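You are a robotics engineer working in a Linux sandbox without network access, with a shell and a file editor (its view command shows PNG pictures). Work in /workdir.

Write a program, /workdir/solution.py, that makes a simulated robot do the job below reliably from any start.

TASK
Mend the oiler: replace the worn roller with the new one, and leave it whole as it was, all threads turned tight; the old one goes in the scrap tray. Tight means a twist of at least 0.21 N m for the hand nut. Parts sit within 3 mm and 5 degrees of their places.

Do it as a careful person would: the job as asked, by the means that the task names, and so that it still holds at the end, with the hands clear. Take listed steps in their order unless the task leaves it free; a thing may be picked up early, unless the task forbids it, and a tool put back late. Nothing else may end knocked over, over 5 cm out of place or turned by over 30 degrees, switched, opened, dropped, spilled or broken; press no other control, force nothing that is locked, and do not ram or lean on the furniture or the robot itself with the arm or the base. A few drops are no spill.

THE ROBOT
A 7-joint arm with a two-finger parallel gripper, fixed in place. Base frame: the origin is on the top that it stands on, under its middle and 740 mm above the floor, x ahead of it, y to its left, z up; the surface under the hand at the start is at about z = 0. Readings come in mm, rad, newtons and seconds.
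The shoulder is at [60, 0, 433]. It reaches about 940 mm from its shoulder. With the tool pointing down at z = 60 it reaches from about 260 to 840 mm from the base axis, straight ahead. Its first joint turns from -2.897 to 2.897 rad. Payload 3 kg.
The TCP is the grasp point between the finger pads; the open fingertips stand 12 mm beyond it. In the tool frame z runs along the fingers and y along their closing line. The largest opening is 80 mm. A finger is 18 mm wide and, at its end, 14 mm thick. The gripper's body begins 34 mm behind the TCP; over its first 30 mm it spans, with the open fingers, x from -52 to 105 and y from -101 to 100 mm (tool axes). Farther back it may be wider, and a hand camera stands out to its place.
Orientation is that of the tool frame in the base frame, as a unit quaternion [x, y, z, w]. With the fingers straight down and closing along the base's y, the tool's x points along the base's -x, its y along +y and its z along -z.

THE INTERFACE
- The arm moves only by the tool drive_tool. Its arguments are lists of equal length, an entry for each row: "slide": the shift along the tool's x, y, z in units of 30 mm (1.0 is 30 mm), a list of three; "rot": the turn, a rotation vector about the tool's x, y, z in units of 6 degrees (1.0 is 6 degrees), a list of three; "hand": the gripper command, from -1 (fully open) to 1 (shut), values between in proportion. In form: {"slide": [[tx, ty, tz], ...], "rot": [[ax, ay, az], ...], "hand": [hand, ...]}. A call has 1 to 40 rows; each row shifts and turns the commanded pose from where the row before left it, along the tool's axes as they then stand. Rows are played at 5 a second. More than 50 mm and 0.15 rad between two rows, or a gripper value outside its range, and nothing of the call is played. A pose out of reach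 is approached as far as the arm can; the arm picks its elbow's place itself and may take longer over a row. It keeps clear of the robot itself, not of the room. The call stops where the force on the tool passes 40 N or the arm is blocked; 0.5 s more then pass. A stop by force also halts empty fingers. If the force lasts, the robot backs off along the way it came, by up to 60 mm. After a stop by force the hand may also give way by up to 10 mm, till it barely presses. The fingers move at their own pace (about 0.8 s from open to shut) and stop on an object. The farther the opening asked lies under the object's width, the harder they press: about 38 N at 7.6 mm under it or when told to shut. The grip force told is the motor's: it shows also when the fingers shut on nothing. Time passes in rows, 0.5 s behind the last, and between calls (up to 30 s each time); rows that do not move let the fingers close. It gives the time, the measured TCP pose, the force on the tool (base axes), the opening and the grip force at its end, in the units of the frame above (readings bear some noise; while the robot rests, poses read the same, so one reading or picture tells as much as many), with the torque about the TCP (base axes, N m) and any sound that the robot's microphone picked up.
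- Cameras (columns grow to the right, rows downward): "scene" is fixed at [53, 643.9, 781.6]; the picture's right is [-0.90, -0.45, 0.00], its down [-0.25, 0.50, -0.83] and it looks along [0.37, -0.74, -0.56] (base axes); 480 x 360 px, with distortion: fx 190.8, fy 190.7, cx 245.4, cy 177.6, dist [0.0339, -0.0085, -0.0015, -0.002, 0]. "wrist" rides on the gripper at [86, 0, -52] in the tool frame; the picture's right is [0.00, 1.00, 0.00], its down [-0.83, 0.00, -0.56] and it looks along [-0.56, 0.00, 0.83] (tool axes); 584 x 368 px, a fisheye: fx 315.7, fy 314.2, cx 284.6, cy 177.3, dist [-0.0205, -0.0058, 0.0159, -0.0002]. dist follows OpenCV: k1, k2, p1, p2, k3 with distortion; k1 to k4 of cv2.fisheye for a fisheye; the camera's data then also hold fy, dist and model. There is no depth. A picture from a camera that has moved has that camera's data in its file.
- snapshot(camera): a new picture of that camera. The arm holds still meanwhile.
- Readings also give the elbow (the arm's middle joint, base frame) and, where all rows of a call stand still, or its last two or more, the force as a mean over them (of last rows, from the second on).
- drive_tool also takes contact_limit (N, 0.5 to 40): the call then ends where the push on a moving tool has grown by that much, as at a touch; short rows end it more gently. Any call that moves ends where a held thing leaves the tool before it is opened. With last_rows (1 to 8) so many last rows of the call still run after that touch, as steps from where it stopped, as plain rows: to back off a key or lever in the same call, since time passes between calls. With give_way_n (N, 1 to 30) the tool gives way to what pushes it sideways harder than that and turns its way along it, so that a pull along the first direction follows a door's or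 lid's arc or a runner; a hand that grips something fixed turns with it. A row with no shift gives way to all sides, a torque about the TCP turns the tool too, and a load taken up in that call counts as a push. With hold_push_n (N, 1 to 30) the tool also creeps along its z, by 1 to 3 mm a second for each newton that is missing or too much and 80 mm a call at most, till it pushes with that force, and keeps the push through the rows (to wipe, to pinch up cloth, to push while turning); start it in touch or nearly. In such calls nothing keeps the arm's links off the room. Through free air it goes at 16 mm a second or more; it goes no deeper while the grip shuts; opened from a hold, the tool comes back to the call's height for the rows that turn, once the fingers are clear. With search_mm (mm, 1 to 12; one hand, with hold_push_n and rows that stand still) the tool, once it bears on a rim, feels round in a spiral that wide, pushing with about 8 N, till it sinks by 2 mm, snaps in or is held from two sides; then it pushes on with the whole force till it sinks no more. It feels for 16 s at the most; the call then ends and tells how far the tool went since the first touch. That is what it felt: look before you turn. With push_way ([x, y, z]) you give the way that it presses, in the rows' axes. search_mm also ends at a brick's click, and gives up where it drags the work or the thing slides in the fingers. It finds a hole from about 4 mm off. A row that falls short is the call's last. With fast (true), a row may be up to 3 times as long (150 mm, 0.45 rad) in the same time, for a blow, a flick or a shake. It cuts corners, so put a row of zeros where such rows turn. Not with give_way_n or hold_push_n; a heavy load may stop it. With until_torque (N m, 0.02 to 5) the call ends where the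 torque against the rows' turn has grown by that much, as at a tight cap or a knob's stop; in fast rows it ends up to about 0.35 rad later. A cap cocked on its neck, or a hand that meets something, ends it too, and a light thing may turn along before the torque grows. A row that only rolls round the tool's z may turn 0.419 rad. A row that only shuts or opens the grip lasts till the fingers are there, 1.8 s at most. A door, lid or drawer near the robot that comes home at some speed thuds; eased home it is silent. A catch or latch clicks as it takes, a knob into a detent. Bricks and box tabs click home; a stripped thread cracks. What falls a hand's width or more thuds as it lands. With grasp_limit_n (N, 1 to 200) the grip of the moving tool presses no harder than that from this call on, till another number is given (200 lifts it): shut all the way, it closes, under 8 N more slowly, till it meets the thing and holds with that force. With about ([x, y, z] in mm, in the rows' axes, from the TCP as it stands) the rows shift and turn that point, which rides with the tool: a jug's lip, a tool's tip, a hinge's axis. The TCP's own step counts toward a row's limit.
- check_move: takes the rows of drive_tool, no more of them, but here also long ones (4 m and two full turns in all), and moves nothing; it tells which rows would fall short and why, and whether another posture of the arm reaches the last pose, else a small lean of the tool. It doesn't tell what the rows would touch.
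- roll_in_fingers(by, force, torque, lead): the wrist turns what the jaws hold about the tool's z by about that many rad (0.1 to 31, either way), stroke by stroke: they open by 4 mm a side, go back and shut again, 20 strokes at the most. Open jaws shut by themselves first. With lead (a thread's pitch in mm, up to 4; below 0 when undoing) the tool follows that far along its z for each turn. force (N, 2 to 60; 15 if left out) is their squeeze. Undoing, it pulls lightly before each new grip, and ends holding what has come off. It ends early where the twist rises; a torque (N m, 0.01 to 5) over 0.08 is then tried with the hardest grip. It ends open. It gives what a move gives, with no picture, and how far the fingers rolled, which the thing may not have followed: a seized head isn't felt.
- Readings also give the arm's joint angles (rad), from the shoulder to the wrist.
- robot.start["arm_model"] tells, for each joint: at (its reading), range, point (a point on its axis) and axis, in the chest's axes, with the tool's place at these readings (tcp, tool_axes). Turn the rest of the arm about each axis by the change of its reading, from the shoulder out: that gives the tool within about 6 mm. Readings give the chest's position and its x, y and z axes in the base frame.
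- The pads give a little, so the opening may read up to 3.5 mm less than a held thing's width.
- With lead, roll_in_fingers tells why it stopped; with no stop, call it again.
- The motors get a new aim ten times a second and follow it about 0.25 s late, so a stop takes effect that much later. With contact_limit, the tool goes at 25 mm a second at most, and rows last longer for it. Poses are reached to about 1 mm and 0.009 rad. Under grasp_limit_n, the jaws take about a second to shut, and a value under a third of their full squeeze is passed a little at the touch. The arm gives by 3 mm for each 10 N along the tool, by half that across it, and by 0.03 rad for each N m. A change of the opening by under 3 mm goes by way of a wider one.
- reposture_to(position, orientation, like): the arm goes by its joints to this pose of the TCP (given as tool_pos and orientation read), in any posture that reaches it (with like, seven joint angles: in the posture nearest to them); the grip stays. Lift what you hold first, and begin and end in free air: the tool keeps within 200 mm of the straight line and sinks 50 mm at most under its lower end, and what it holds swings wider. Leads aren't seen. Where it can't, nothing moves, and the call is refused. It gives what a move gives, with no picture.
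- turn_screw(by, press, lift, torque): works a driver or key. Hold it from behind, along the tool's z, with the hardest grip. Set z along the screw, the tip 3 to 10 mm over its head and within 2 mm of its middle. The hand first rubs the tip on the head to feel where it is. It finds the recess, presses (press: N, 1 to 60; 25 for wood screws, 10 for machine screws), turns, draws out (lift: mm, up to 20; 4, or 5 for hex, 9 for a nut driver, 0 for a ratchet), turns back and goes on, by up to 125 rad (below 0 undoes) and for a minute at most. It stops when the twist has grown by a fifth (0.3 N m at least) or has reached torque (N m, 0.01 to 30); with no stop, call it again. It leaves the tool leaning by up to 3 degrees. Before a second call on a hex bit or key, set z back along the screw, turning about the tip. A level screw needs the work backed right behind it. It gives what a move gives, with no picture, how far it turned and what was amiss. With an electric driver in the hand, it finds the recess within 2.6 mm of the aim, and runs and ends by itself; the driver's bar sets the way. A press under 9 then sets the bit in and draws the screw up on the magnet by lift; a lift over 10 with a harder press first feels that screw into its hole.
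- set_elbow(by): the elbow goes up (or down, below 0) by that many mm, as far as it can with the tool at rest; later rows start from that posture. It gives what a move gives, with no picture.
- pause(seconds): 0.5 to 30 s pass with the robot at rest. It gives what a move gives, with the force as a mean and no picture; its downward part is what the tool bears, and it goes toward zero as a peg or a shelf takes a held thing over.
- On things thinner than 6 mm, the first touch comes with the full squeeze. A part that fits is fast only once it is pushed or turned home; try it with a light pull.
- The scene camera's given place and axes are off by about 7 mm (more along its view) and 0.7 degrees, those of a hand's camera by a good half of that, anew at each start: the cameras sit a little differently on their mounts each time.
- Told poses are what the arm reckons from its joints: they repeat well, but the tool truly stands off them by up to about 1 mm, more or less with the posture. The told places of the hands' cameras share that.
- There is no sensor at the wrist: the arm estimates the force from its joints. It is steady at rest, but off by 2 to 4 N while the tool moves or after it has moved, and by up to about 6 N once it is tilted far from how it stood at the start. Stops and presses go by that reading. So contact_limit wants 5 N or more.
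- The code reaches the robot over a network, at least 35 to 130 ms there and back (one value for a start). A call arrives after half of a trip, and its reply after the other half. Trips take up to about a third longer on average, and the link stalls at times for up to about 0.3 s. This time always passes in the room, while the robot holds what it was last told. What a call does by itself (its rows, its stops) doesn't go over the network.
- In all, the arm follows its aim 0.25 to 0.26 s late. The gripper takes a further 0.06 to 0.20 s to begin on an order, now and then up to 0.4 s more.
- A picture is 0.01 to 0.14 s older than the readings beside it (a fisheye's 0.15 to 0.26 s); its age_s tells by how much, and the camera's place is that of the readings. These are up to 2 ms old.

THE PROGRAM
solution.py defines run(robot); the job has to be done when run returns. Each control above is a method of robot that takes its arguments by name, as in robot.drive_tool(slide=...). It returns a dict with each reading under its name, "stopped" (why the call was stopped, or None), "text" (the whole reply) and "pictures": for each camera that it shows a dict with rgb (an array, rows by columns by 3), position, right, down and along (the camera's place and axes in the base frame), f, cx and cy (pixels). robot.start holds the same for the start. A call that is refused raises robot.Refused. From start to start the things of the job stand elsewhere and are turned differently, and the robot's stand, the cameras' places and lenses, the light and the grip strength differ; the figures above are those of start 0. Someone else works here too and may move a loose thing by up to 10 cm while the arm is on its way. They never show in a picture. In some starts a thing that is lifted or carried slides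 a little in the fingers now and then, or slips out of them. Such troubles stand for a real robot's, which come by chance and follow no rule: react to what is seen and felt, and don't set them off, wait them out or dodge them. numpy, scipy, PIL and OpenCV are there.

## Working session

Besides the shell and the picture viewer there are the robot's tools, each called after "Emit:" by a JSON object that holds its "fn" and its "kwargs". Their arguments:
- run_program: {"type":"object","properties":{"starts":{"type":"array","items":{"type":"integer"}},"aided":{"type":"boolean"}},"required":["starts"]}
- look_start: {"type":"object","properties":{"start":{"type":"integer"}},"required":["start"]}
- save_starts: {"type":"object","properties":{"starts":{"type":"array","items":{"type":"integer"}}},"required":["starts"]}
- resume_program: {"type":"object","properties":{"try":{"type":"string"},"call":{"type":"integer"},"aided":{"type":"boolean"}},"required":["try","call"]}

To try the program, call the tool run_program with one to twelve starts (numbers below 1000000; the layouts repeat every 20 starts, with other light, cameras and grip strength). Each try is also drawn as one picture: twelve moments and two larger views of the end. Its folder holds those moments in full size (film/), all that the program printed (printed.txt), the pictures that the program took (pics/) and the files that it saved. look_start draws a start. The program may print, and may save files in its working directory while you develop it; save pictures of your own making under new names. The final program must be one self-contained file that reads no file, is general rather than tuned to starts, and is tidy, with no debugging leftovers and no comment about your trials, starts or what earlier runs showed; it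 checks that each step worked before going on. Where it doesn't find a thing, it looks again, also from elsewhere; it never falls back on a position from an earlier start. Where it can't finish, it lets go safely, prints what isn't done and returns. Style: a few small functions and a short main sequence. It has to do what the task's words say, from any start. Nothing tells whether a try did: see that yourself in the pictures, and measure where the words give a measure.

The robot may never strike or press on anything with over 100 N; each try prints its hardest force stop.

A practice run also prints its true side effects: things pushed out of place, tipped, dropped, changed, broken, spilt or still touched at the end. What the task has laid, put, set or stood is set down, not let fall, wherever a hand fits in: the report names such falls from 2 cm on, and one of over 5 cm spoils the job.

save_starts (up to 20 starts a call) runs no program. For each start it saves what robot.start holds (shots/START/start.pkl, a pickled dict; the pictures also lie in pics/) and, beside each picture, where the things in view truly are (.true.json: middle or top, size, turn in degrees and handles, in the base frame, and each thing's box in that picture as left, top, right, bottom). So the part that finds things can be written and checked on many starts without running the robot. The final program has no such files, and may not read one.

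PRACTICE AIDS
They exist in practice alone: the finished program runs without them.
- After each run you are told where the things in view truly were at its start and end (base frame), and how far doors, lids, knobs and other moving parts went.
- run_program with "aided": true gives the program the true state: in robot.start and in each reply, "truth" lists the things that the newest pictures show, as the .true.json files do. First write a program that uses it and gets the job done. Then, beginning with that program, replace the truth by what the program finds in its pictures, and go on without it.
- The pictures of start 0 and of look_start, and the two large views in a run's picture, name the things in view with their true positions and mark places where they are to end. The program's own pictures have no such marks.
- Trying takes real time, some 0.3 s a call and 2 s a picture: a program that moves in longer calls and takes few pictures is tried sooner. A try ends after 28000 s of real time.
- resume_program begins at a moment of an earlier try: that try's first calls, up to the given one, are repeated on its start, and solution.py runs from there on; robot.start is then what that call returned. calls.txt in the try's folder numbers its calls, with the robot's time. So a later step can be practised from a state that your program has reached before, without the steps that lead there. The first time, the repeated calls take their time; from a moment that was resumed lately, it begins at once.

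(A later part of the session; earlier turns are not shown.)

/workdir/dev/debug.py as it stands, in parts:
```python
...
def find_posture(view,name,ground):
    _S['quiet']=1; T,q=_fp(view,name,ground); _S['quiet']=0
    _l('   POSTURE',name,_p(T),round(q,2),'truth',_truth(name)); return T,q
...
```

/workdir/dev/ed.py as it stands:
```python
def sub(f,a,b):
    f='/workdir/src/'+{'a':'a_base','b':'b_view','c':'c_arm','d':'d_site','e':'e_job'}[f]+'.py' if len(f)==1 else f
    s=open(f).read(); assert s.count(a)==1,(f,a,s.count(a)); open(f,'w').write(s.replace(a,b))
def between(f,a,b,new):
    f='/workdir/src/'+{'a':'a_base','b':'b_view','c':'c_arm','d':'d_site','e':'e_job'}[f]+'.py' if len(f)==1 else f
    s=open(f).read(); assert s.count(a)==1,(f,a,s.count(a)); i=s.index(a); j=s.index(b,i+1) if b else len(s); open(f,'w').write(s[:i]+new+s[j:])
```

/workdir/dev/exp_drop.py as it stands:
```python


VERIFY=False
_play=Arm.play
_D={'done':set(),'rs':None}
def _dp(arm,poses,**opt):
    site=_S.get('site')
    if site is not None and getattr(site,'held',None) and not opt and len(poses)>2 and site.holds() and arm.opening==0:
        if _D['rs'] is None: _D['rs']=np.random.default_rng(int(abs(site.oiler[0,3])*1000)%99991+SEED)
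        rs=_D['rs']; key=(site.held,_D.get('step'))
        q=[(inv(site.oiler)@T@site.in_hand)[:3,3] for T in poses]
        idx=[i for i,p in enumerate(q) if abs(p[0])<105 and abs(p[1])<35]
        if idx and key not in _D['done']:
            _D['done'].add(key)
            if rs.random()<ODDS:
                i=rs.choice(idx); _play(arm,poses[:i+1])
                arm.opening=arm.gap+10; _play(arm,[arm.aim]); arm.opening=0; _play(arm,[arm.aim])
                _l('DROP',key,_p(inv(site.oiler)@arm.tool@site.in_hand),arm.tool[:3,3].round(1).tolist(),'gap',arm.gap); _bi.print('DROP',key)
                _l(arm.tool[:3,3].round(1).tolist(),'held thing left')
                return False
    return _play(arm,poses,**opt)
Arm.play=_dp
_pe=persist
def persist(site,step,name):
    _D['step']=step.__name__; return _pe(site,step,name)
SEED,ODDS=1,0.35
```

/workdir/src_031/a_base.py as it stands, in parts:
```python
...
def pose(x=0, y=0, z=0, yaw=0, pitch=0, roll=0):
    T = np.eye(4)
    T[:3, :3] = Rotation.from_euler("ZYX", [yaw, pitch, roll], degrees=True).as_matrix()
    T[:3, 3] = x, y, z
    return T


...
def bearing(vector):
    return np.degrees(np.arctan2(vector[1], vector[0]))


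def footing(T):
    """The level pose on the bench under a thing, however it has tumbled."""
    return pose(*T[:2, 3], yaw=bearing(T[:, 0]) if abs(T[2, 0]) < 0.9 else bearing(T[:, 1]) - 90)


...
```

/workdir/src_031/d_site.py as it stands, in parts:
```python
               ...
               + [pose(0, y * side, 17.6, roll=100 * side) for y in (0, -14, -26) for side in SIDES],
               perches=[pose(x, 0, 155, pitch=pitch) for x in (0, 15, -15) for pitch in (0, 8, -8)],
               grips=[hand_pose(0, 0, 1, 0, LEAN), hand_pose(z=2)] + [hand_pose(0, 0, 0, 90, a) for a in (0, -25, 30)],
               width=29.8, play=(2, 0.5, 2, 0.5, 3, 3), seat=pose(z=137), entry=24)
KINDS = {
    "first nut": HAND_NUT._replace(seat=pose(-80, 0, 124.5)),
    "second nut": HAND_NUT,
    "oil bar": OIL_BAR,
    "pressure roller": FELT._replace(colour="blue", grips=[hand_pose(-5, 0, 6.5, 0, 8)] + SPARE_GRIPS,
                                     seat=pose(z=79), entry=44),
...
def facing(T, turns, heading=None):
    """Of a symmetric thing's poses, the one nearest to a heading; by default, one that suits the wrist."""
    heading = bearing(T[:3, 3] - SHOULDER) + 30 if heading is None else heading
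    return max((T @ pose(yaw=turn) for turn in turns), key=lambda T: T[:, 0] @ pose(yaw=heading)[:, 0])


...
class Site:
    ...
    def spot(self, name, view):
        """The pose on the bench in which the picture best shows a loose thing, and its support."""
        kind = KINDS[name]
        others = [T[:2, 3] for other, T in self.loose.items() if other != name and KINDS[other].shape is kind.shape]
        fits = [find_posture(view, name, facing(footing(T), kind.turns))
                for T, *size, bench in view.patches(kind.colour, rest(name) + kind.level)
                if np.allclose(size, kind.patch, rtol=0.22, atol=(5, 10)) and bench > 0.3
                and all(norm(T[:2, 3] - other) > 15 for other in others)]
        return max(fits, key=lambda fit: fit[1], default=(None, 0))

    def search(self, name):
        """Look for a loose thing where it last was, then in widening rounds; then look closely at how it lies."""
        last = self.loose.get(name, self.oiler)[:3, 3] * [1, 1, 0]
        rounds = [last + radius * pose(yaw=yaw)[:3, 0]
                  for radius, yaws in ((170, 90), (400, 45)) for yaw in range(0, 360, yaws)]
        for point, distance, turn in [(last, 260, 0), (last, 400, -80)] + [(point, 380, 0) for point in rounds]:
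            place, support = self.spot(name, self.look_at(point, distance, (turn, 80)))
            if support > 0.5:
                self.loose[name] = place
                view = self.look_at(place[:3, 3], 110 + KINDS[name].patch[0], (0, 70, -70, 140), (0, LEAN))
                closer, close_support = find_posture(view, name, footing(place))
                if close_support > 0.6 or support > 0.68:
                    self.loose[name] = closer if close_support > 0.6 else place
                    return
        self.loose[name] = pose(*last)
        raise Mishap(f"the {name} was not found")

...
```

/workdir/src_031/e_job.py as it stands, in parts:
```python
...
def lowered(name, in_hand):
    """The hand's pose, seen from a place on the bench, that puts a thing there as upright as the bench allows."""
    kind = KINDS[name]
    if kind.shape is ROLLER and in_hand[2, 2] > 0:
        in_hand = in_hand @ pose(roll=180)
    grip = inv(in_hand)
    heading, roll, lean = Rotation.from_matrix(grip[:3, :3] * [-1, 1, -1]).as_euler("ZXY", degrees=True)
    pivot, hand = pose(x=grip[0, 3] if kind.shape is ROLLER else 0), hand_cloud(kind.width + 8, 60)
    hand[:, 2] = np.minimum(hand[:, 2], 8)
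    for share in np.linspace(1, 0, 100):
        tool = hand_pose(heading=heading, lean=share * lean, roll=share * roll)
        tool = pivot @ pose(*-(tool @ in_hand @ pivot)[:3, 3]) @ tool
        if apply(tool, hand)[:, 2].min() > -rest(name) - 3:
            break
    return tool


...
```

Emit:
{"fn": "run_program", "kwargs": {"starts": [200,201,202,203,204,205,206,207,208,209,210,211]}}

```text
start 200: the program ran to its end; ended at 890 s after 495 calls; force stops 0; side effects: none; picture: runs/032_start200/film.png
truly, at the start (base frame, mm): new roller middle [508.0, -51.0, 21.0], turned 158.0 degrees; pressure roller middle [456.0, -180.0, 79.0], turned -45.0 degrees; oil bar middle [456.0, -180.0, 126.0], turned -45.0 degrees; hand nut middle [400.0, -124.0, 122.0], turned -45.0 degrees; hand nut middle [513.0, -237.0, 122.0], turned -45.0 degrees; worn roller middle [456.0, -180.0, 37.0], turned -45.0 degrees; scrap tray top [714.0, -311.0, 4.0], turned -48.0 degrees; pawl middle [275.0, -389.0, 14.0], turned -44.0 degrees
truly, at the end (base frame, mm): new roller middle [456.0, -181.0, 37.0], turned 135.0 degrees; pressure roller middle [456.0, -180.0, 79.0], turned -45.0 degrees; oil bar middle [456.0, -181.0, 126.0], turned -45.0 degrees; hand nut middle [400.0, -124.0, 121.0], turned 142.0 degrees; hand nut middle [513.0, -237.0, 121.0], turned -47.0 degrees; worn roller middle [715.0, -311.0, 25.0], turned 132.0 degrees; scrap tray top [714.0, -311.0, 4.0], turned -48.0 degrees; pawl middle [275.0, -389.0, 14.0], turned -44.0 degrees; leaflet middle [758.0, -30.0, 133.0], turned -40.0 degrees; scrap tray middle [714.0, -311.0, 18.0], turned -48.0 degrees
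The oiler is mended.

start 201: the program ran to its end; ended at 838 s after 444 calls; force stops 0; side effects: none; picture: runs/032_start201/film.png
truly, at the start (base frame, mm): new roller middle [327.0, 144.0, 21.0], turned -44.0 degrees; pressure roller middle [550.0, 145.0, 79.0], turned 0.0 degrees; oil bar middle [550.0, 145.0, 126.0], turned 0.0 degrees; hand nut middle [470.0, 145.0, 122.0], turned 0.0 degrees; hand nut middle [630.0, 145.0, 122.0], turned 0.0 degrees; worn roller middle [550.0, 145.0, 37.0], turned 0.0 degrees; scrap tray top [825.0, 235.0, 4.0], turned -3.0 degrees; pawl middle [569.0, -130.0, 14.0], turned 1.0 degrees
truly, at the end (base frame, mm): new roller middle [550.0, 145.0, 37.0], turned 180.0 degrees; pressure roller middle [549.0, 144.0, 79.0], turned 0.0 degrees; oil bar middle [551.0, 145.0, 126.0], turned 0.0 degrees; hand nut middle [470.0, 145.0, 121.0], turned 119.0 degrees; hand nut middle [630.0, 145.0, 121.0], turned 58.0 degrees; worn roller middle [810.0, 245.0, 25.0], turned 177.0 degrees; scrap tray top [825.0, 235.0, 4.0], turned -3.0 degrees; pawl middle [569.0, -130.0, 14.0], turned 1.0 degrees; scrap tray middle [825.0, 235.0, 18.0], turned -3.0 degrees
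The first nut: the arm was stopped on its way.
The oiler is mended.

start 202: the program ran to its end; ended at 1111 s after 514 calls; force stops 0; side effects: none; picture: runs/032_start202/film.png
truly, at the start (base frame, mm): new roller middle [649.0, 154.0, 21.0], turned 57.0 degrees; pressure roller middle [527.0, 251.0, 79.0], turned -135.0 degrees; oil bar middle [527.0, 251.0, 126.0], turned -135.0 degrees; hand nut middle [583.0, 308.0, 122.0], turned -135.0 degrees; hand nut middle [470.0, 194.0, 122.0], turned -135.0 degrees; worn roller middle [527.0, 251.0, 37.0], turned -135.0 degrees; scrap tray top [396.0, -7.0, 4.0], turned -138.0 degrees; pawl middle [319.0, 432.0, 14.0], turned -134.0 degrees
truly, at the end (base frame, mm): new roller middle [527.0, 251.0, 37.0], turned 45.0 degrees; pressure roller middle [527.0, 251.0, 79.0], turned -135.0 degrees; oil bar middle [527.0, 251.0, 126.0], turned -135.0 degrees; hand nut middle [583.0, 308.0, 121.0], turned -85.0 degrees; hand nut middle [470.0, 194.0, 121.0], turned -108.0 degrees; worn roller middle [395.0, -7.0, 25.0], turned -137.0 degrees; scrap tray top [396.0, -7.0, 4.0], turned -138.0 degrees; scrap tray middle [396.0, -7.0, 18.0], turned -138.0 degrees; leaflet middle [813.0, 47.0, 133.0], turned -146.0 degrees; pawl middle [319.0, 432.0, 14.0], turned -134.0 degrees
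The new roller: the new roller is not where it was.
The oiler is mended.

start 203: the program ran to its end; ended at 928 s after 476 calls; force stops 1, the hardest at 40 N; side effects: none; picture: runs/032_start203/film.png
truly, at the start (base frame, mm): new roller middle [77.0, -232.0, 21.0], turned -56.0 degrees; oil bar middle [95.0, -550.0, 126.0], turned -90.0 degrees; hand nut middle [95.0, -470.0, 122.0], turned -90.0 degrees; hand nut middle [95.0, -630.0, 122.0], turned -90.0 degrees; scrap tray top [185.0, -825.0, 4.0], turned -93.0 degrees; leaflet middle [430.0, -573.0, 133.0], turned -95.0 degrees
truly, at the end (base frame, mm): new roller middle [95.0, -550.0, 37.0], turned -90.0 degrees; pressure roller middle [95.0, -550.0, 79.0], turned -90.0 degrees; oil bar middle [96.0, -550.0, 126.0], turned -90.0 degrees; hand nut middle [95.0, -470.0, 121.0], turned -114.0 degrees; hand nut middle [95.0, -630.0, 121.0], turned -37.0 degrees; worn roller middle [186.0, -816.0, 25.0], turned -93.0 degrees; scrap tray top [185.0, -825.0, 4.0], turned -93.0 degrees; pawl middle [-180.0, -570.0, 14.0], turned -89.0 degrees; leaflet middle [430.0, -573.0, 133.0], turned -95.0 degrees; scrap tray middle [185.0, -825.0, 18.0], turned -93.0 degrees
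The oiler is mended.

start 204: the program ran to its end; ended at 839 s after 465 calls; force stops 0; side effects: none; picture: runs/032_start204/film.png
truly, at the start (base frame, mm): new roller middle [432.0, 82.0, 21.0], turned -116.0 degrees; pressure roller middle [500.0, 245.0, 79.0], turned 0.0 degrees; oil bar middle [500.0, 245.0, 126.0], turned 0.0 degrees; hand nut middle [420.0, 245.0, 122.0], turned 0.0 degrees; hand nut middle [580.0, 245.0, 122.0], turned 0.0 degrees; worn roller middle [500.0, 245.0, 37.0], turned 0.0 degrees; scrap tray top [775.0, 335.0, 4.0], turned -3.0 degrees; pawl middle [520.0, -30.0, 14.0], turned 1.0 degrees
truly, at the end (base frame, mm): new roller middle [500.0, 245.0, 37.0], turned 180.0 degrees; pressure roller middle [499.0, 245.0, 79.0], turned 0.0 degrees; oil bar middle [500.0, 245.0, 126.0], turned 0.0 degrees; hand nut middle [420.0, 245.0, 121.0], turned -145.0 degrees; hand nut middle [580.0, 245.0, 121.0], turned 36.0 degrees; worn roller middle [766.0, 335.0, 25.0], turned 177.0 degrees; scrap tray top [775.0, 335.0, 4.0], turned -3.0 degrees; pawl middle [520.0, -30.0, 14.0], turned 1.0 degrees; scrap tray middle [775.0, 335.0, 18.0], turned -3.0 degrees
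The first nut: the fingers did not close on it alone.
The oiler is mended.

start 205: the program ran to its end; ended at 849 s after 443 calls; force stops 0; side effects: none; picture: runs/032_start205/film.png
truly, at the start (base frame, mm): new roller middle [383.0, 73.0, 21.0], turned -90.0 degrees; pressure roller middle [491.0, -216.0, 79.0], turned -45.0 degrees; oil bar middle [491.0, -216.0, 126.0], turned -45.0 degrees; hand nut middle [435.0, -159.0, 122.0], turned -45.0 degrees; hand nut middle [548.0, -272.0, 122.0], turned -45.0 degrees; worn roller middle [491.0, -216.0, 37.0], turned -45.0 degrees; scrap tray top [750.0, -346.0, 4.0], turned -48.0 degrees; pawl middle [311.0, -424.0, 14.0], turned -44.0 degrees
truly, at the end (base frame, mm): new roller middle [491.0, -216.0, 37.0], turned 135.0 degrees; pressure roller middle [491.0, -216.0, 79.0], turned -45.0 degrees; oil bar middle [491.0, -215.0, 126.0], turned -45.0 degrees; hand nut middle [435.0, -159.0, 121.0], turned -152.0 degrees; hand nut middle [548.0, -272.0, 121.0], turned -58.0 degrees; worn roller middle [749.0, -345.0, 25.0], turned 132.0 degrees; scrap tray top [750.0, -347.0, 4.0], turned -48.0 degrees; pawl middle [311.0, -424.0, 14.0], turned -44.0 degrees; leaflet middle [804.0, -68.0, 133.0], turned -39.0 degrees; scrap tray middle [750.0, -347.0, 18.0], turned -48.0 degrees
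The oiler is mended.

start 206: the program ran to its end; ended at 793 s after 435 calls; force stops 0; side effects: none; picture: runs/032_start206/film.png
truly, at the start (base frame, mm): new roller middle [284.0, 287.0, 21.0], turned 50.0 degrees; pressure roller middle [500.0, 245.0, 79.0], turned 0.0 degrees; oil bar middle [500.0, 245.0, 126.0], turned 0.0 degrees; hand nut middle [420.0, 245.0, 122.0], turned 0.0 degrees; hand nut middle [580.0, 245.0, 122.0], turned 0.0 degrees; worn roller middle [500.0, 245.0, 37.0], turned 0.0 degrees; scrap tray top [775.0, 335.0, 4.0], turned -3.0 degrees; leaflet middle [526.0, 571.0, 133.0], turned 6.0 degrees
truly, at the end (base frame, mm): new roller middle [500.0, 244.0, 37.0], turned 0.0 degrees; pressure roller middle [500.0, 245.0, 79.0], turned 0.0 degrees; oil bar middle [500.0, 245.0, 126.0], turned 0.0 degrees; hand nut middle [420.0, 245.0, 121.0], turned 3.0 degrees; hand nut middle [580.0, 245.0, 121.0], turned -152.0 degrees; worn roller middle [766.0, 335.0, 25.0], turned 177.0 degrees; scrap tray top [775.0, 335.0, 4.0], turned -3.0 degrees; pawl middle [519.0, -30.0, 14.0], turned 1.0 degrees; leaflet middle [526.0, 571.0, 133.0], turned 6.0 degrees; scrap tray middle [775.0, 335.0, 18.0], turned -3.0 degrees
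The oil bar: the oil bar is not where it was.
The oiler is mended.

start 207: the program ran to its end; ended at 1027 s after 507 calls; force stops 0; side effects: none; picture: runs/032_start207/film.png
truly, at the start (base frame, mm): new roller middle [378.0, 247.0, 21.0], turned 102.0 degrees; pressure roller middle [550.0, 145.0, 79.0], turned 0.0 degrees; oil bar middle [550.0, 145.0, 126.0], turned 0.0 degrees; hand nut middle [470.0, 145.0, 122.0], turned 0.0 degrees; hand nut middle [630.0, 145.0, 122.0], turned 0.0 degrees; worn roller middle [550.0, 145.0, 37.0], turned 0.0 degrees; scrap tray top [825.0, 235.0, 4.0], turned -3.0 degrees; pawl middle [570.0, -130.0, 14.0], turned 1.0 degrees
truly, at the end (base frame, mm): new roller middle [550.0, 145.0, 37.0], turned -180.0 degrees; pressure roller middle [550.0, 145.0, 79.0], turned 0.0 degrees; oil bar middle [550.0, 145.0, 126.0], turned 0.0 degrees; hand nut middle [470.0, 145.0, 121.0], turned 29.0 degrees; hand nut middle [630.0, 145.0, 121.0], turned -165.0 degrees; worn roller middle [810.0, 245.0, 25.0], turned 177.0 degrees; scrap tray top [825.0, 235.0, 4.0], turned -3.0 degrees; pawl middle [570.0, -130.0, 14.0], turned 1.0 degrees; leaflet middle [489.0, 454.0, 133.0], turned 0.0 degrees; scrap tray middle [825.0, 235.0, 18.0], turned -3.0 degrees
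The new roller: it stuck on the way down.
The oiler is mended.

start 208: the program ran to its end; ended at 1077 s after 522 calls; force stops 0; side effects: none; picture: runs/032_start208/film.png
truly, at the start (base frame, mm): new roller middle [345.0, 361.0, 21.0], turned -24.0 degrees; pressure roller middle [550.0, 245.0, 79.0], turned 0.0 degrees; oil bar middle [550.0, 245.0, 126.0], turned 0.0 degrees; hand nut middle [470.0, 245.0, 122.0], turned 0.0 degrees; hand nut middle [630.0, 245.0, 122.0], turned 0.0 degrees; worn roller middle [550.0, 245.0, 37.0], turned 0.0 degrees; scrap tray top [825.0, 335.0, 4.0], turned -3.0 degrees; leaflet middle [450.0, 563.0, 133.0], turned -4.0 degrees; steel strip coil middle [70.0, 650.0, 20.0], turned 0.0 degrees
truly, at the end (base frame, mm): new roller middle [550.0, 245.0, 37.0], turned 0.0 degrees; pressure roller middle [550.0, 245.0, 79.0], turned 0.0 degrees; oil bar middle [551.0, 245.0, 126.0], turned 0.0 degrees; hand nut middle [470.0, 245.0, 121.0], turned 37.0 degrees; hand nut middle [630.0, 245.0, 121.0], turned -151.0 degrees; worn roller middle [809.0, 326.0, 25.0], turned 177.0 degrees; scrap tray top [825.0, 335.0, 4.0], turned -3.0 degrees; pawl middle [570.0, -30.0, 14.0], turned 1.0 degrees; leaflet middle [450.0, 563.0, 133.0], turned -4.0 degrees; scrap tray middle [825.0, 335.0, 18.0], turned -3.0 degrees
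The oiler is mended.

start 209: the program ran to its end; ended at 1456 s after 784 calls; force stops 0; side effects: none; picture: runs/032_start209/film.png
truly, at the start (base frame, mm): new roller middle [228.0, 683.0, 21.0], turned -17.0 degrees; pressure roller middle [245.0, 400.0, 79.0], turned -90.0 degrees; oil bar middle [245.0, 400.0, 126.0], turned -90.0 degrees; hand nut middle [245.0, 480.0, 122.0], turned -90.0 degrees; hand nut middle [245.0, 320.0, 122.0], turned -90.0 degrees; worn roller middle [245.0, 400.0, 37.0], turned -90.0 degrees; scrap tray top [335.0, 125.0, 4.0], turned -93.0 degrees; pawl middle [-30.0, 380.0, 14.0], turned -89.0 degrees
truly, at the end (base frame, mm): new roller middle [245.0, 400.0, 37.0], turned -90.0 degrees; pressure roller middle [245.0, 400.0, 79.0], turned -90.0 degrees; oil bar middle [246.0, 400.0, 126.0], turned 90.0 degrees; hand nut middle [245.0, 480.0, 121.0], turned 7.0 degrees; hand nut middle [245.0, 320.0, 121.0], turned -43.0 degrees; worn roller middle [334.0, 125.0, 25.0], turned -93.0 degrees; scrap tray top [335.0, 125.0, 4.0], turned -93.0 degrees; leaflet middle [520.0, 377.0, 133.0], turned -88.0 degrees; scrap tray middle [335.0, 125.0, 18.0], turned -93.0 degrees; pawl middle [-30.0, 380.0, 14.0], turned -89.0 degrees
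The oil bar: the arm was stopped on its way.
The oil bar: the oil bar was not found.
The oil bar: the oil bar was not found.
The pressure roller: the hand met something on its way down.
The pressure roller: something lies in the way.
The pressure roller: something lies in the way.
The pressure roller: something lies in the way.
The pressure roller: something lies in the way.
The pressure roller: something lies in the way.
The pressure roller: the pressure roller is not where it was.
The oil bar: the oil bar is not where it was.
The oil bar: the oil bar was not found.
The oiler is mended.

start 210: the program ran to its end; ended at 939 s after 491 calls; force stops 2, the hardest at 40 N; side effects: none; picture: runs/032_start210/film.png
truly, at the start (base frame, mm): new roller middle [341.0, 709.0, 21.0], turned 120.0 degrees; pressure roller middle [245.0, 400.0, 79.0], turned -90.0 degrees; oil bar middle [245.0, 400.0, 126.0], turned -90.0 degrees; hand nut middle [245.0, 480.0, 122.0], turned -90.0 degrees; hand nut middle [245.0, 320.0, 122.0], turned -90.0 degrees; worn roller middle [245.0, 400.0, 37.0], turned -90.0 degrees; scrap tray top [335.0, 125.0, 4.0], turned -93.0 degrees; pawl middle [-30.0, 380.0, 14.0], turned -89.0 degrees
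truly, at the end (base frame, mm): new roller middle [245.0, 400.0, 37.0], turned -90.0 degrees; pressure roller middle [245.0, 400.0, 79.0], turned -90.0 degrees; oil bar middle [245.0, 399.0, 126.0], turned -90.0 degrees; hand nut middle [245.0, 480.0, 121.0], turned -101.0 degrees; hand nut middle [245.0, 320.0, 121.0], turned -75.0 degrees; worn roller middle [335.0, 125.0, 25.0], turned -93.0 degrees; scrap tray top [335.0, 125.0, 4.0], turned -93.0 degrees; scrap tray middle [335.0, 125.0, 18.0], turned -93.0 degrees; leaflet middle [613.0, 429.0, 133.0], turned -102.0 degrees; pawl middle [-30.0, 380.0, 14.0], turned -89.0 degrees
The oiler is mended.

start 211: the program ran to its end; ended at 891 s after 475 calls; force stops 0; side effects: none; picture: runs/032_start211/film.png
truly, at the start (base frame, mm): new roller middle [695.0, 139.0, 21.0], turned 64.0 degrees; pressure roller middle [385.0, 39.0, 79.0], turned -135.0 degrees; oil bar middle [385.0, 39.0, 126.0], turned -135.0 degrees; hand nut middle [442.0, 95.0, 122.0], turned -135.0 degrees; hand nut middle [329.0, -18.0, 122.0], turned -135.0 degrees; worn roller middle [385.0, 39.0, 37.0], turned -135.0 degrees; scrap tray top [255.0, -219.0, 4.0], turned -138.0 degrees; leaflet middle [582.0, -249.0, 133.0], turned -127.0 degrees
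truly, at the end (base frame, mm): new roller middle [386.0, 39.0, 37.0], turned 45.0 degrees; pressure roller middle [386.0, 38.0, 79.0], turned -135.0 degrees; oil bar middle [386.0, 39.0, 126.0], turned -135.0 degrees; hand nut middle [442.0, 95.0, 121.0], turned 143.0 degrees; hand nut middle [329.0, -18.0, 121.0], turned -172.0 degrees; worn roller middle [254.0, -219.0, 25.0], turned -138.0 degrees; scrap tray top [255.0, -219.0, 4.0], turned -138.0 degrees; scrap tray middle [255.0, -219.0, 18.0], turned -138.0 degrees; leaflet middle [582.0, -249.0, 133.0], turned -127.0 degrees; pawl middle [177.0, 219.0, 14.0], turned -134.0 degrees
The oiler is mended.
```

View /workdir/runs/032_start209/film.png

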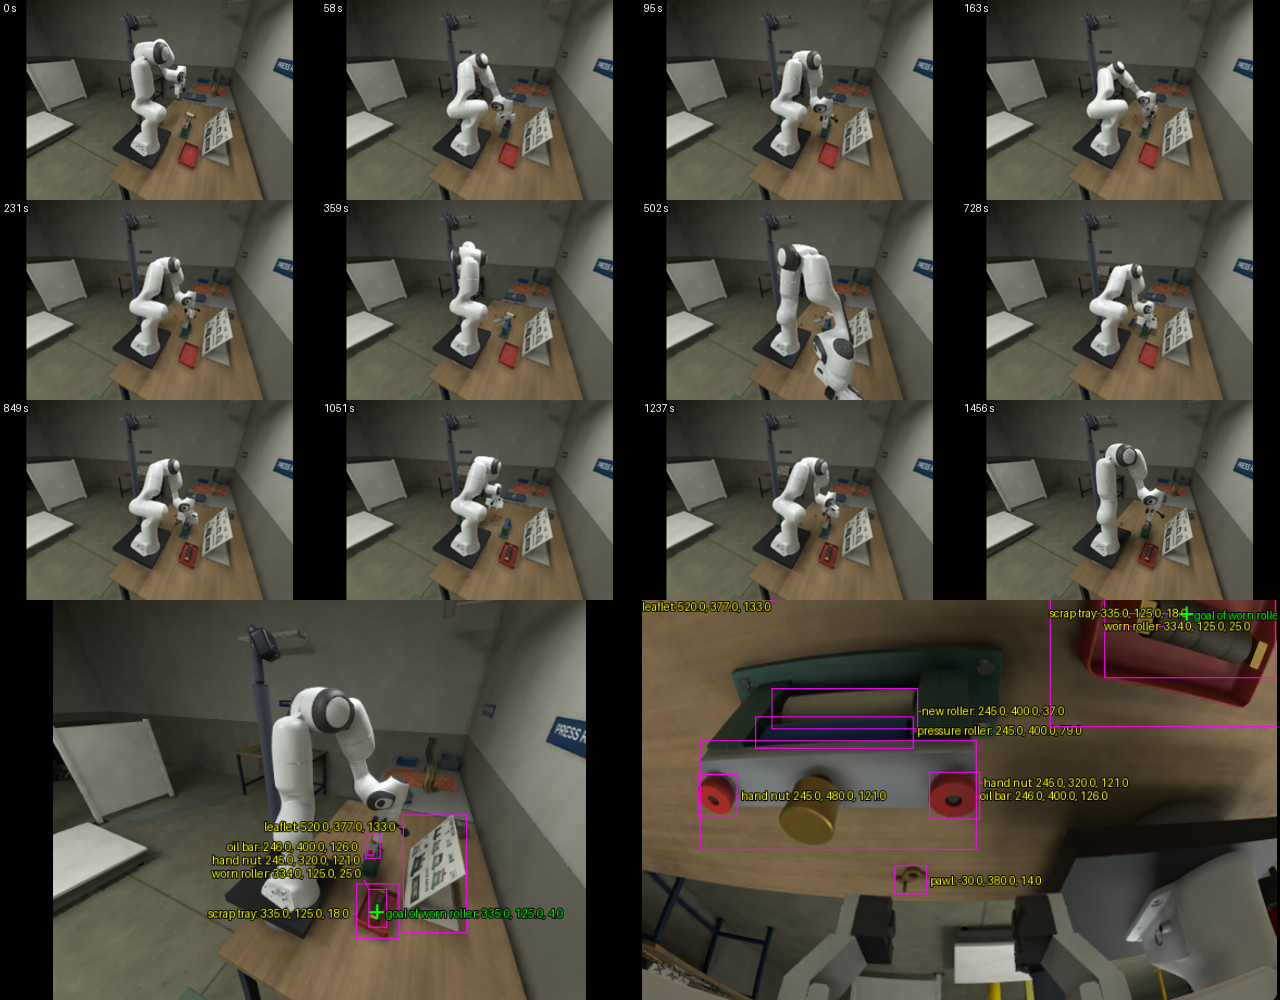

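```bash
cd /workdir; cp solution.py solution_032.bak; ls runs/032_start209 runs/032_start209/pics | head -20; ls runs/032_start209/pics | wc -l; sed -n '1,3p;150,156p' runs/032_start209/calls.txt | cut -c1-200
```

```text
runs/032_start209:
calls.txt
film
film.png
pics
printed.txt
solution.py

runs/032_start209/pics:
000_scene.json
000_scene.png
000_wrist.json
000_wrist.png
001_wrist.json
001_wrist.png
005_wrist.json
005_wrist.png
009_wrist.json
009_wrist.png
012_wrist.json
280
1 0.1 s snapshot
2 1.7 s drive_tool
3 1.8 s check_move
150 264.1 s check_move
151 266.0 s drive_tool
152 266.9 s drive_tool
153 268.5 s drive_tool
154 268.6 s check_move
155 272.6 s drive_tool
156 272.7 s snapshot
```

```bash
cd /workdir; grep snapshot runs/032_start209/calls.txt | awk '{printf "%s:%s ",$1,$2}' | cut -c1-1500; echo; python3 - <<'E'
import cv2,glob,numpy as np
fs=sorted(glob.glob('/workdir/runs/032_start209/pics/*_wrist.png'))
sel=fs[15:31]
ims=[]
for f in sel:
    im=cv2.resize(cv2.imread(f),None,fx=.62,fy=.62,interpolation=cv2.INTER_AREA); cv2.putText(im,f[-13:-10],(3,14),0,.5,(0,255,255),1); ims.append(im)
cv2.imwrite('/workdir/pics/a.png',np.vstack([np.hstack(ims[i:i+4]) for i in range(0,16,4)]))
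E
```

```text
1:0.1 5:3.8 8:7.0 11:10.1 14:13.3 17:15.0 20:19.0 23:22.9 26:25.8 75:130.2 79:137.7 132:236.1 136:242.2 148:262.3 156:272.7 159:275.1 164:287.3 167:290.9 170:293.9 173:303.3 176:310.5 179:313.1 182:318.8 185:324.8 188:328.9 191:335.8 194:340.8 197:346.0 200:352.5 203:356.3 206:363.4 211:373.4 217:385.4 220:389.2 223:397.5 228:410.7 231:414.9 234:417.9 237:423.0 240:425.6 243:428.4 246:432.5 249:439.2 252:444.0 255:449.0 258:455.3 261:459.2 264:466.3 269:475.9 275:487.4 278:491.2 281:502.4 286:515.4 289:519.6 292:522.5 295:527.8 298:530.4 301:533.2 304:537.3 307:543.1 310:548.1 313:554.4 316:558.6 319:565.7 324:575.7 330:587.2 333:591.0 336:599.2 346:621.7 354:636.7 358:642.4 365:656.3 372:669.6 379:683.0 386:696.6 393:708.4 405:732.7 408:740.2 417:756.5 422:766.2 425:772.1 432:782.0 438:798.6 443:805.5 448:813.1 451:817.6 456:823.1 461:832.3 464:837.6 471:846.2 477:858.5 481:868.4 486:876.6 489:880.8 492:884.6 495:887.2 498:890.3 501:893.3 504:896.5 507:899.1 510:901.7 513:909.9 519:923.4 524:938.1 529:953.0 532:956.0 535:960.4 538:963.9 543:969.6 546:973.8 549:977.6 552:980.2 555:983.3 558:986.3 561:989.5 564:992.1 567:994.8 570:1004.0 574:1013.0 579:1022.5 583:1033.4 590:1046.1 593:1053.0 598:1061.1 603:1071.1 606:1075.9 610:1079.9 616:1091.3 621:1098.0 626:1107.4 629:1111.3 633:1115.3 698:1259.3 703:1265.4 708:1274.8 711:1281.2 715:1285.0 784:1456.3 
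```

View /workdir/pics/a.png

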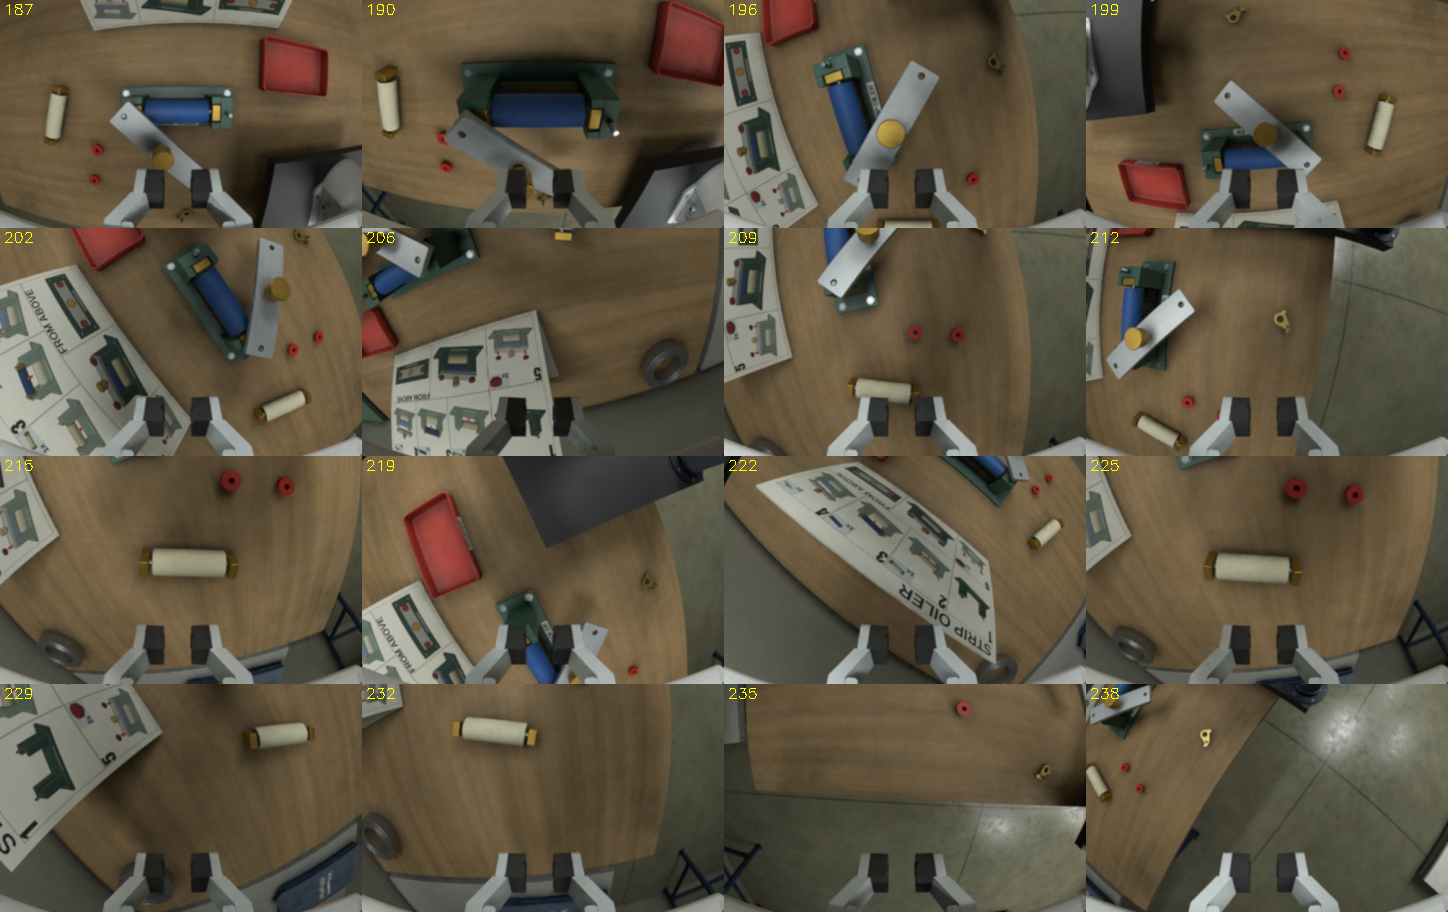

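```bash
cd /workdir; python3 - <<'E'
import cv2,glob,numpy as np
fs=sorted(glob.glob('/workdir/runs/032_start209/pics/*_wrist.png'))
sel=[fs[i] for i in (13,14,66,67,68,69,70,71,73,75,76,77,85,86,88,90,92,95,97,99)]
ims=[]
for f in sel:
    im=cv2.resize(cv2.imread(f),None,fx=.62,fy=.62,interpolation=cv2.INTER_AREA); cv2.putText(im,f[-13:-10],(3,14),0,.5,(0,255,255),1); ims.append(im)
cv2.imwrite('/workdir/pics/a.png',np.vstack([np.hstack(ims[i:i+4]) for i in range(0,20,4)]))
E
cat runs/032_start209/pics/187_wrist.json | head -c 900; echo; cat dev/v.py | head -30
```

```text
{"position": [290.1, 400.6, 401.4], "right": [-0.0039, -1.0, 0.0004], "down": [-0.9908, 0.0038, 0.1358], "along": [-0.1358, 0.0002, -0.9908], "f": 315.7, "cx": 284.6, "cy": 177.3, "fy": 314.2, "dist": [-0.0205, -0.0058, 0.0159, -0.0002], "model": "fisheye", "age_s": 0.246}
import sys,pickle,glob,time
for f in('a_base','b_view','c_arm','d_site','e_job'): exec(open(f'/workdir/src/{f}.py').read())
np.set_printoptions(suppress=True,precision=2,linewidth=200)
def L(f):
    p=pickle.load(open(f,'rb'))
    if isinstance(p,dict) and 'rgb' in p and p['rgb'].ndim<3: p['rgb']=cv2.imdecode(p['rgb'],1)
    return p
def stack(ims,cols):
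    H=max(i.shape[0] for i in ims);W=max(i.shape[1] for i in ims)
    ims=[np.pad(i,((0,H-i.shape[0]),(0,W-i.shape[1]),(0,0))) for i in ims]
    while len(ims)%cols: ims.append(np.zeros_like(ims[0]))
    return np.vstack([np.hstack(ims[i:i+cols]) for i in range(0,len(ims),cols)])
def draw(v,items,sc=2,text='',edges=False):
    im=(255*(v.lens['rgb'][...,::-1]/255.)**.75).astype(np.uint8)
    if edges: im[v.edge_distance.min(2)==0]=(0,255,0)
    im[v.blind&(np.indices(v.blind.shape).sum(0)%6==0)]=(255,255,0)
    im=cv2.resize(im,None,fx=sc,fy=sc,interpolation=cv2.INTER_CUBIC)
    for shape,T in items:
        C=inv(v.camera)@T; P,_=outline(shape,C)
        for x,y in (v.pixels(apply(C,P))+.5)*sc-.5:
            if abs(x)+abs(y)<1e4: cv2.circle(im,(int(round(x)),int(round(y))),1,(255,0,255),-1)
    cv2.putText(im,text,(5,20),0,.6,(0,255,255),2)
    return im
```

View /workdir/pics/a.png

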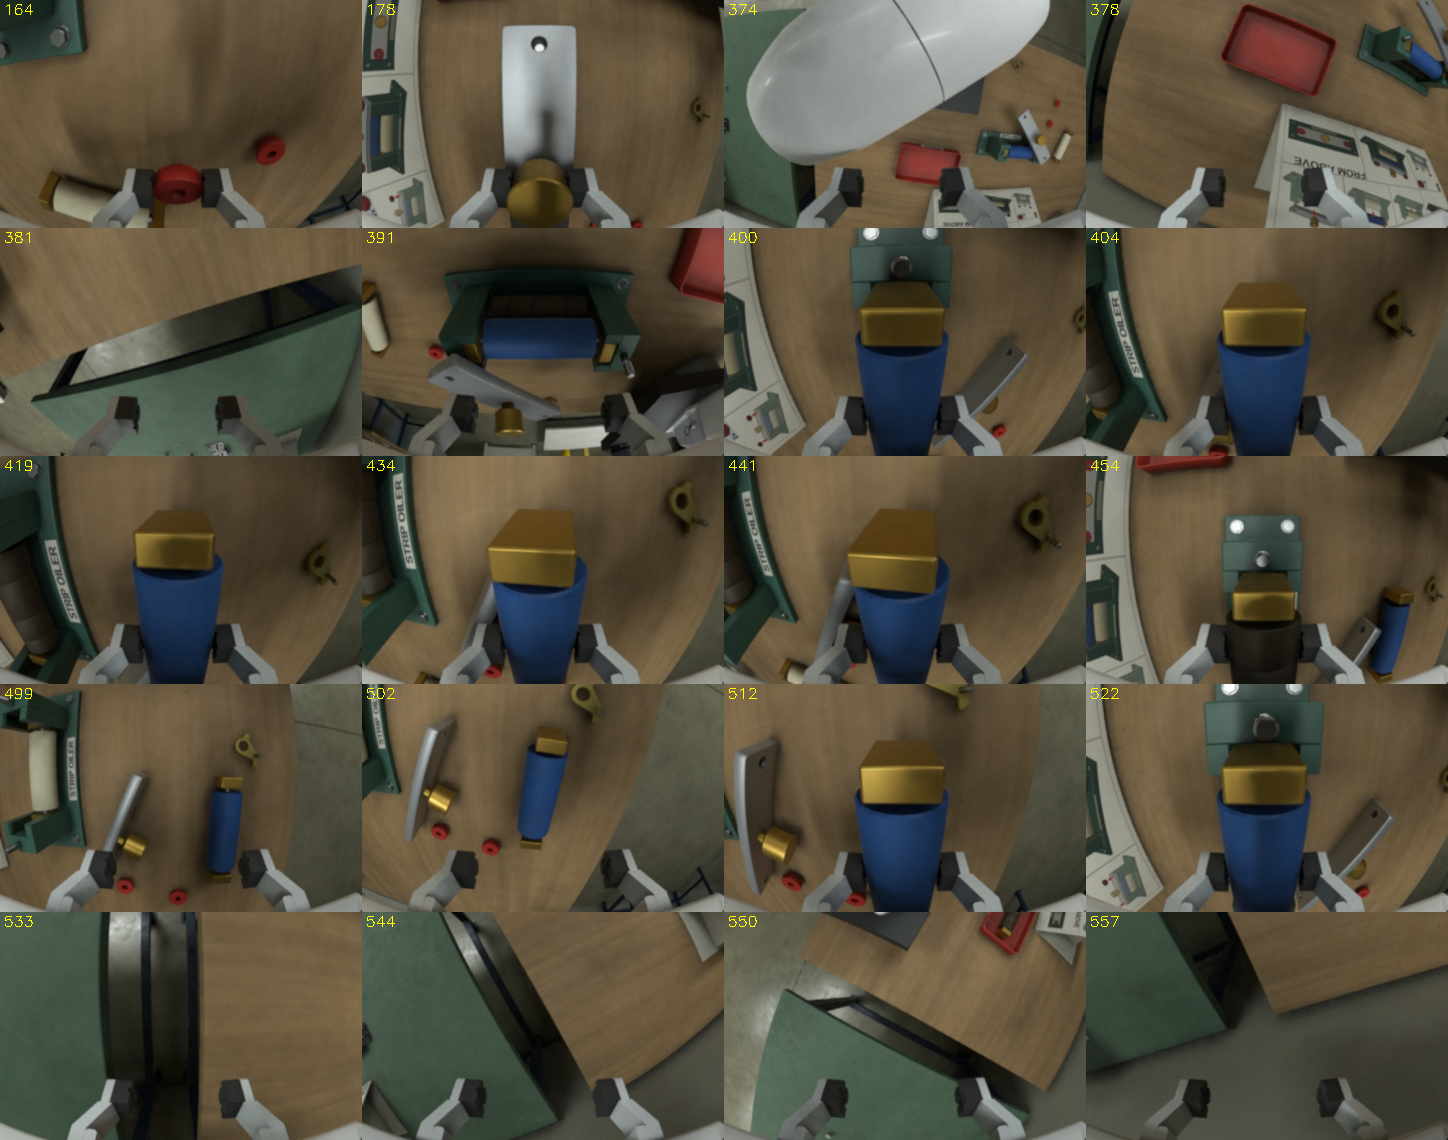

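```bash
cd /workdir/dev; python3 - <<'E'
from ed import *
sub('d','''               perches=[pose(x, 0, 155, pitch=pitch) for x in (0, 15, -15) for pitch in (0, 8, -8)],
''','''               perches=[pose(x, 0, 155, pitch=pitch) for x in (0, 15, -15) for pitch in (0, 8, -8)]
               + [pose(stud, 0, 140, swing) @ pose(-stud) for stud in (-80, 80) for swing in range(-90, 91, 12)],
''')
between('d','''        kind = KINDS[name]
        others = [T[:2, 3] for other''','''                for T, *size, bench in''','''        kind, heading = KINDS[name], bearing(self.loose[name][:, 0]) if name in self.loose else None
        others = [T[:2, 3] for other, T in self.loose.items() if other not in (name, "scrap tray")]
        fits = [find_posture(view, name, facing(footing(T), kind.turns, heading))
''')
sub('d','''        last = self.loose.get(name, self.oiler)[:3, 3] * [1, 1, 0]
        rounds = [last + radius * pose(yaw=yaw)[:3, 0]
                  for radius, yaws in ((170, 90), (400, 45)) for yaw in range(0, 360, yaws)]
        for point, distance, turn in [(last, 260, 0), (last, 400, -80)] + [(point, 380, 0) for point in rounds]:
''','''        last = footing(self.loose.get(name, self.oiler))
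        rounds = [(last[:3, 3] + radius * pose(yaw=yaw)[:3, 0], 380, 0)
                  for radius, yaws in ((170, 90), (400, 45)) for yaw in range(0, 360, yaws)]
        for point, distance, turn in [(last[:3, 3], 260, 0), (last[:3, 3], 400, -80)] + rounds:
''')
sub('d','''        self.loose[name] = pose(*last)
''','''        self.loose[name] = last
''')
E
sed 's/if rs.random()<ODDS:/if site.held=="oil bar" and norm(site.oiler[:2,3]-[245,400])>10:/; s/abs(p\[0\])<105 and abs(p\[1\])<35/abs(p[0])<40 and abs(p[1])<40/' exp_drop.py > exp_dropbar.py; cd ..; ./mk.sh "dev/debug.py dev/exp_dropbar.py"; awk 'length>120' src/*.py | wc -l; sed -n '/def track_down/,/^def recover/p' src/e_job.py | head -16
```

```text
1456 solution.py
0
def track_down(site, name):
    """Find out whether a part is in its seat, lies somewhere on the oiler, or lies on the bench."""
    last = site.loose.get(name, site.seat(name))
    error = off_seat(site, name) if norm((last - site.seat(name))[:2, 3]) < 25 else None
    site.seated = [other for other in site.seated if other != name]
    if error is not None:
        site.loose.pop(name, None)
        site.seated.append(name)
        site.slack[name] = THREAD + 0.2 if error[2] > THREAD - 1 else max(0, error[2] - 1)
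    elif norm((last - site.oiler)[:2, 3]) < 130 and last[2, 3] > 30 and (perch := site.find_perch(name)) is not None:
        site.loose[name] = perch
    else:
        site.search(name)


def recover(site, name):
```

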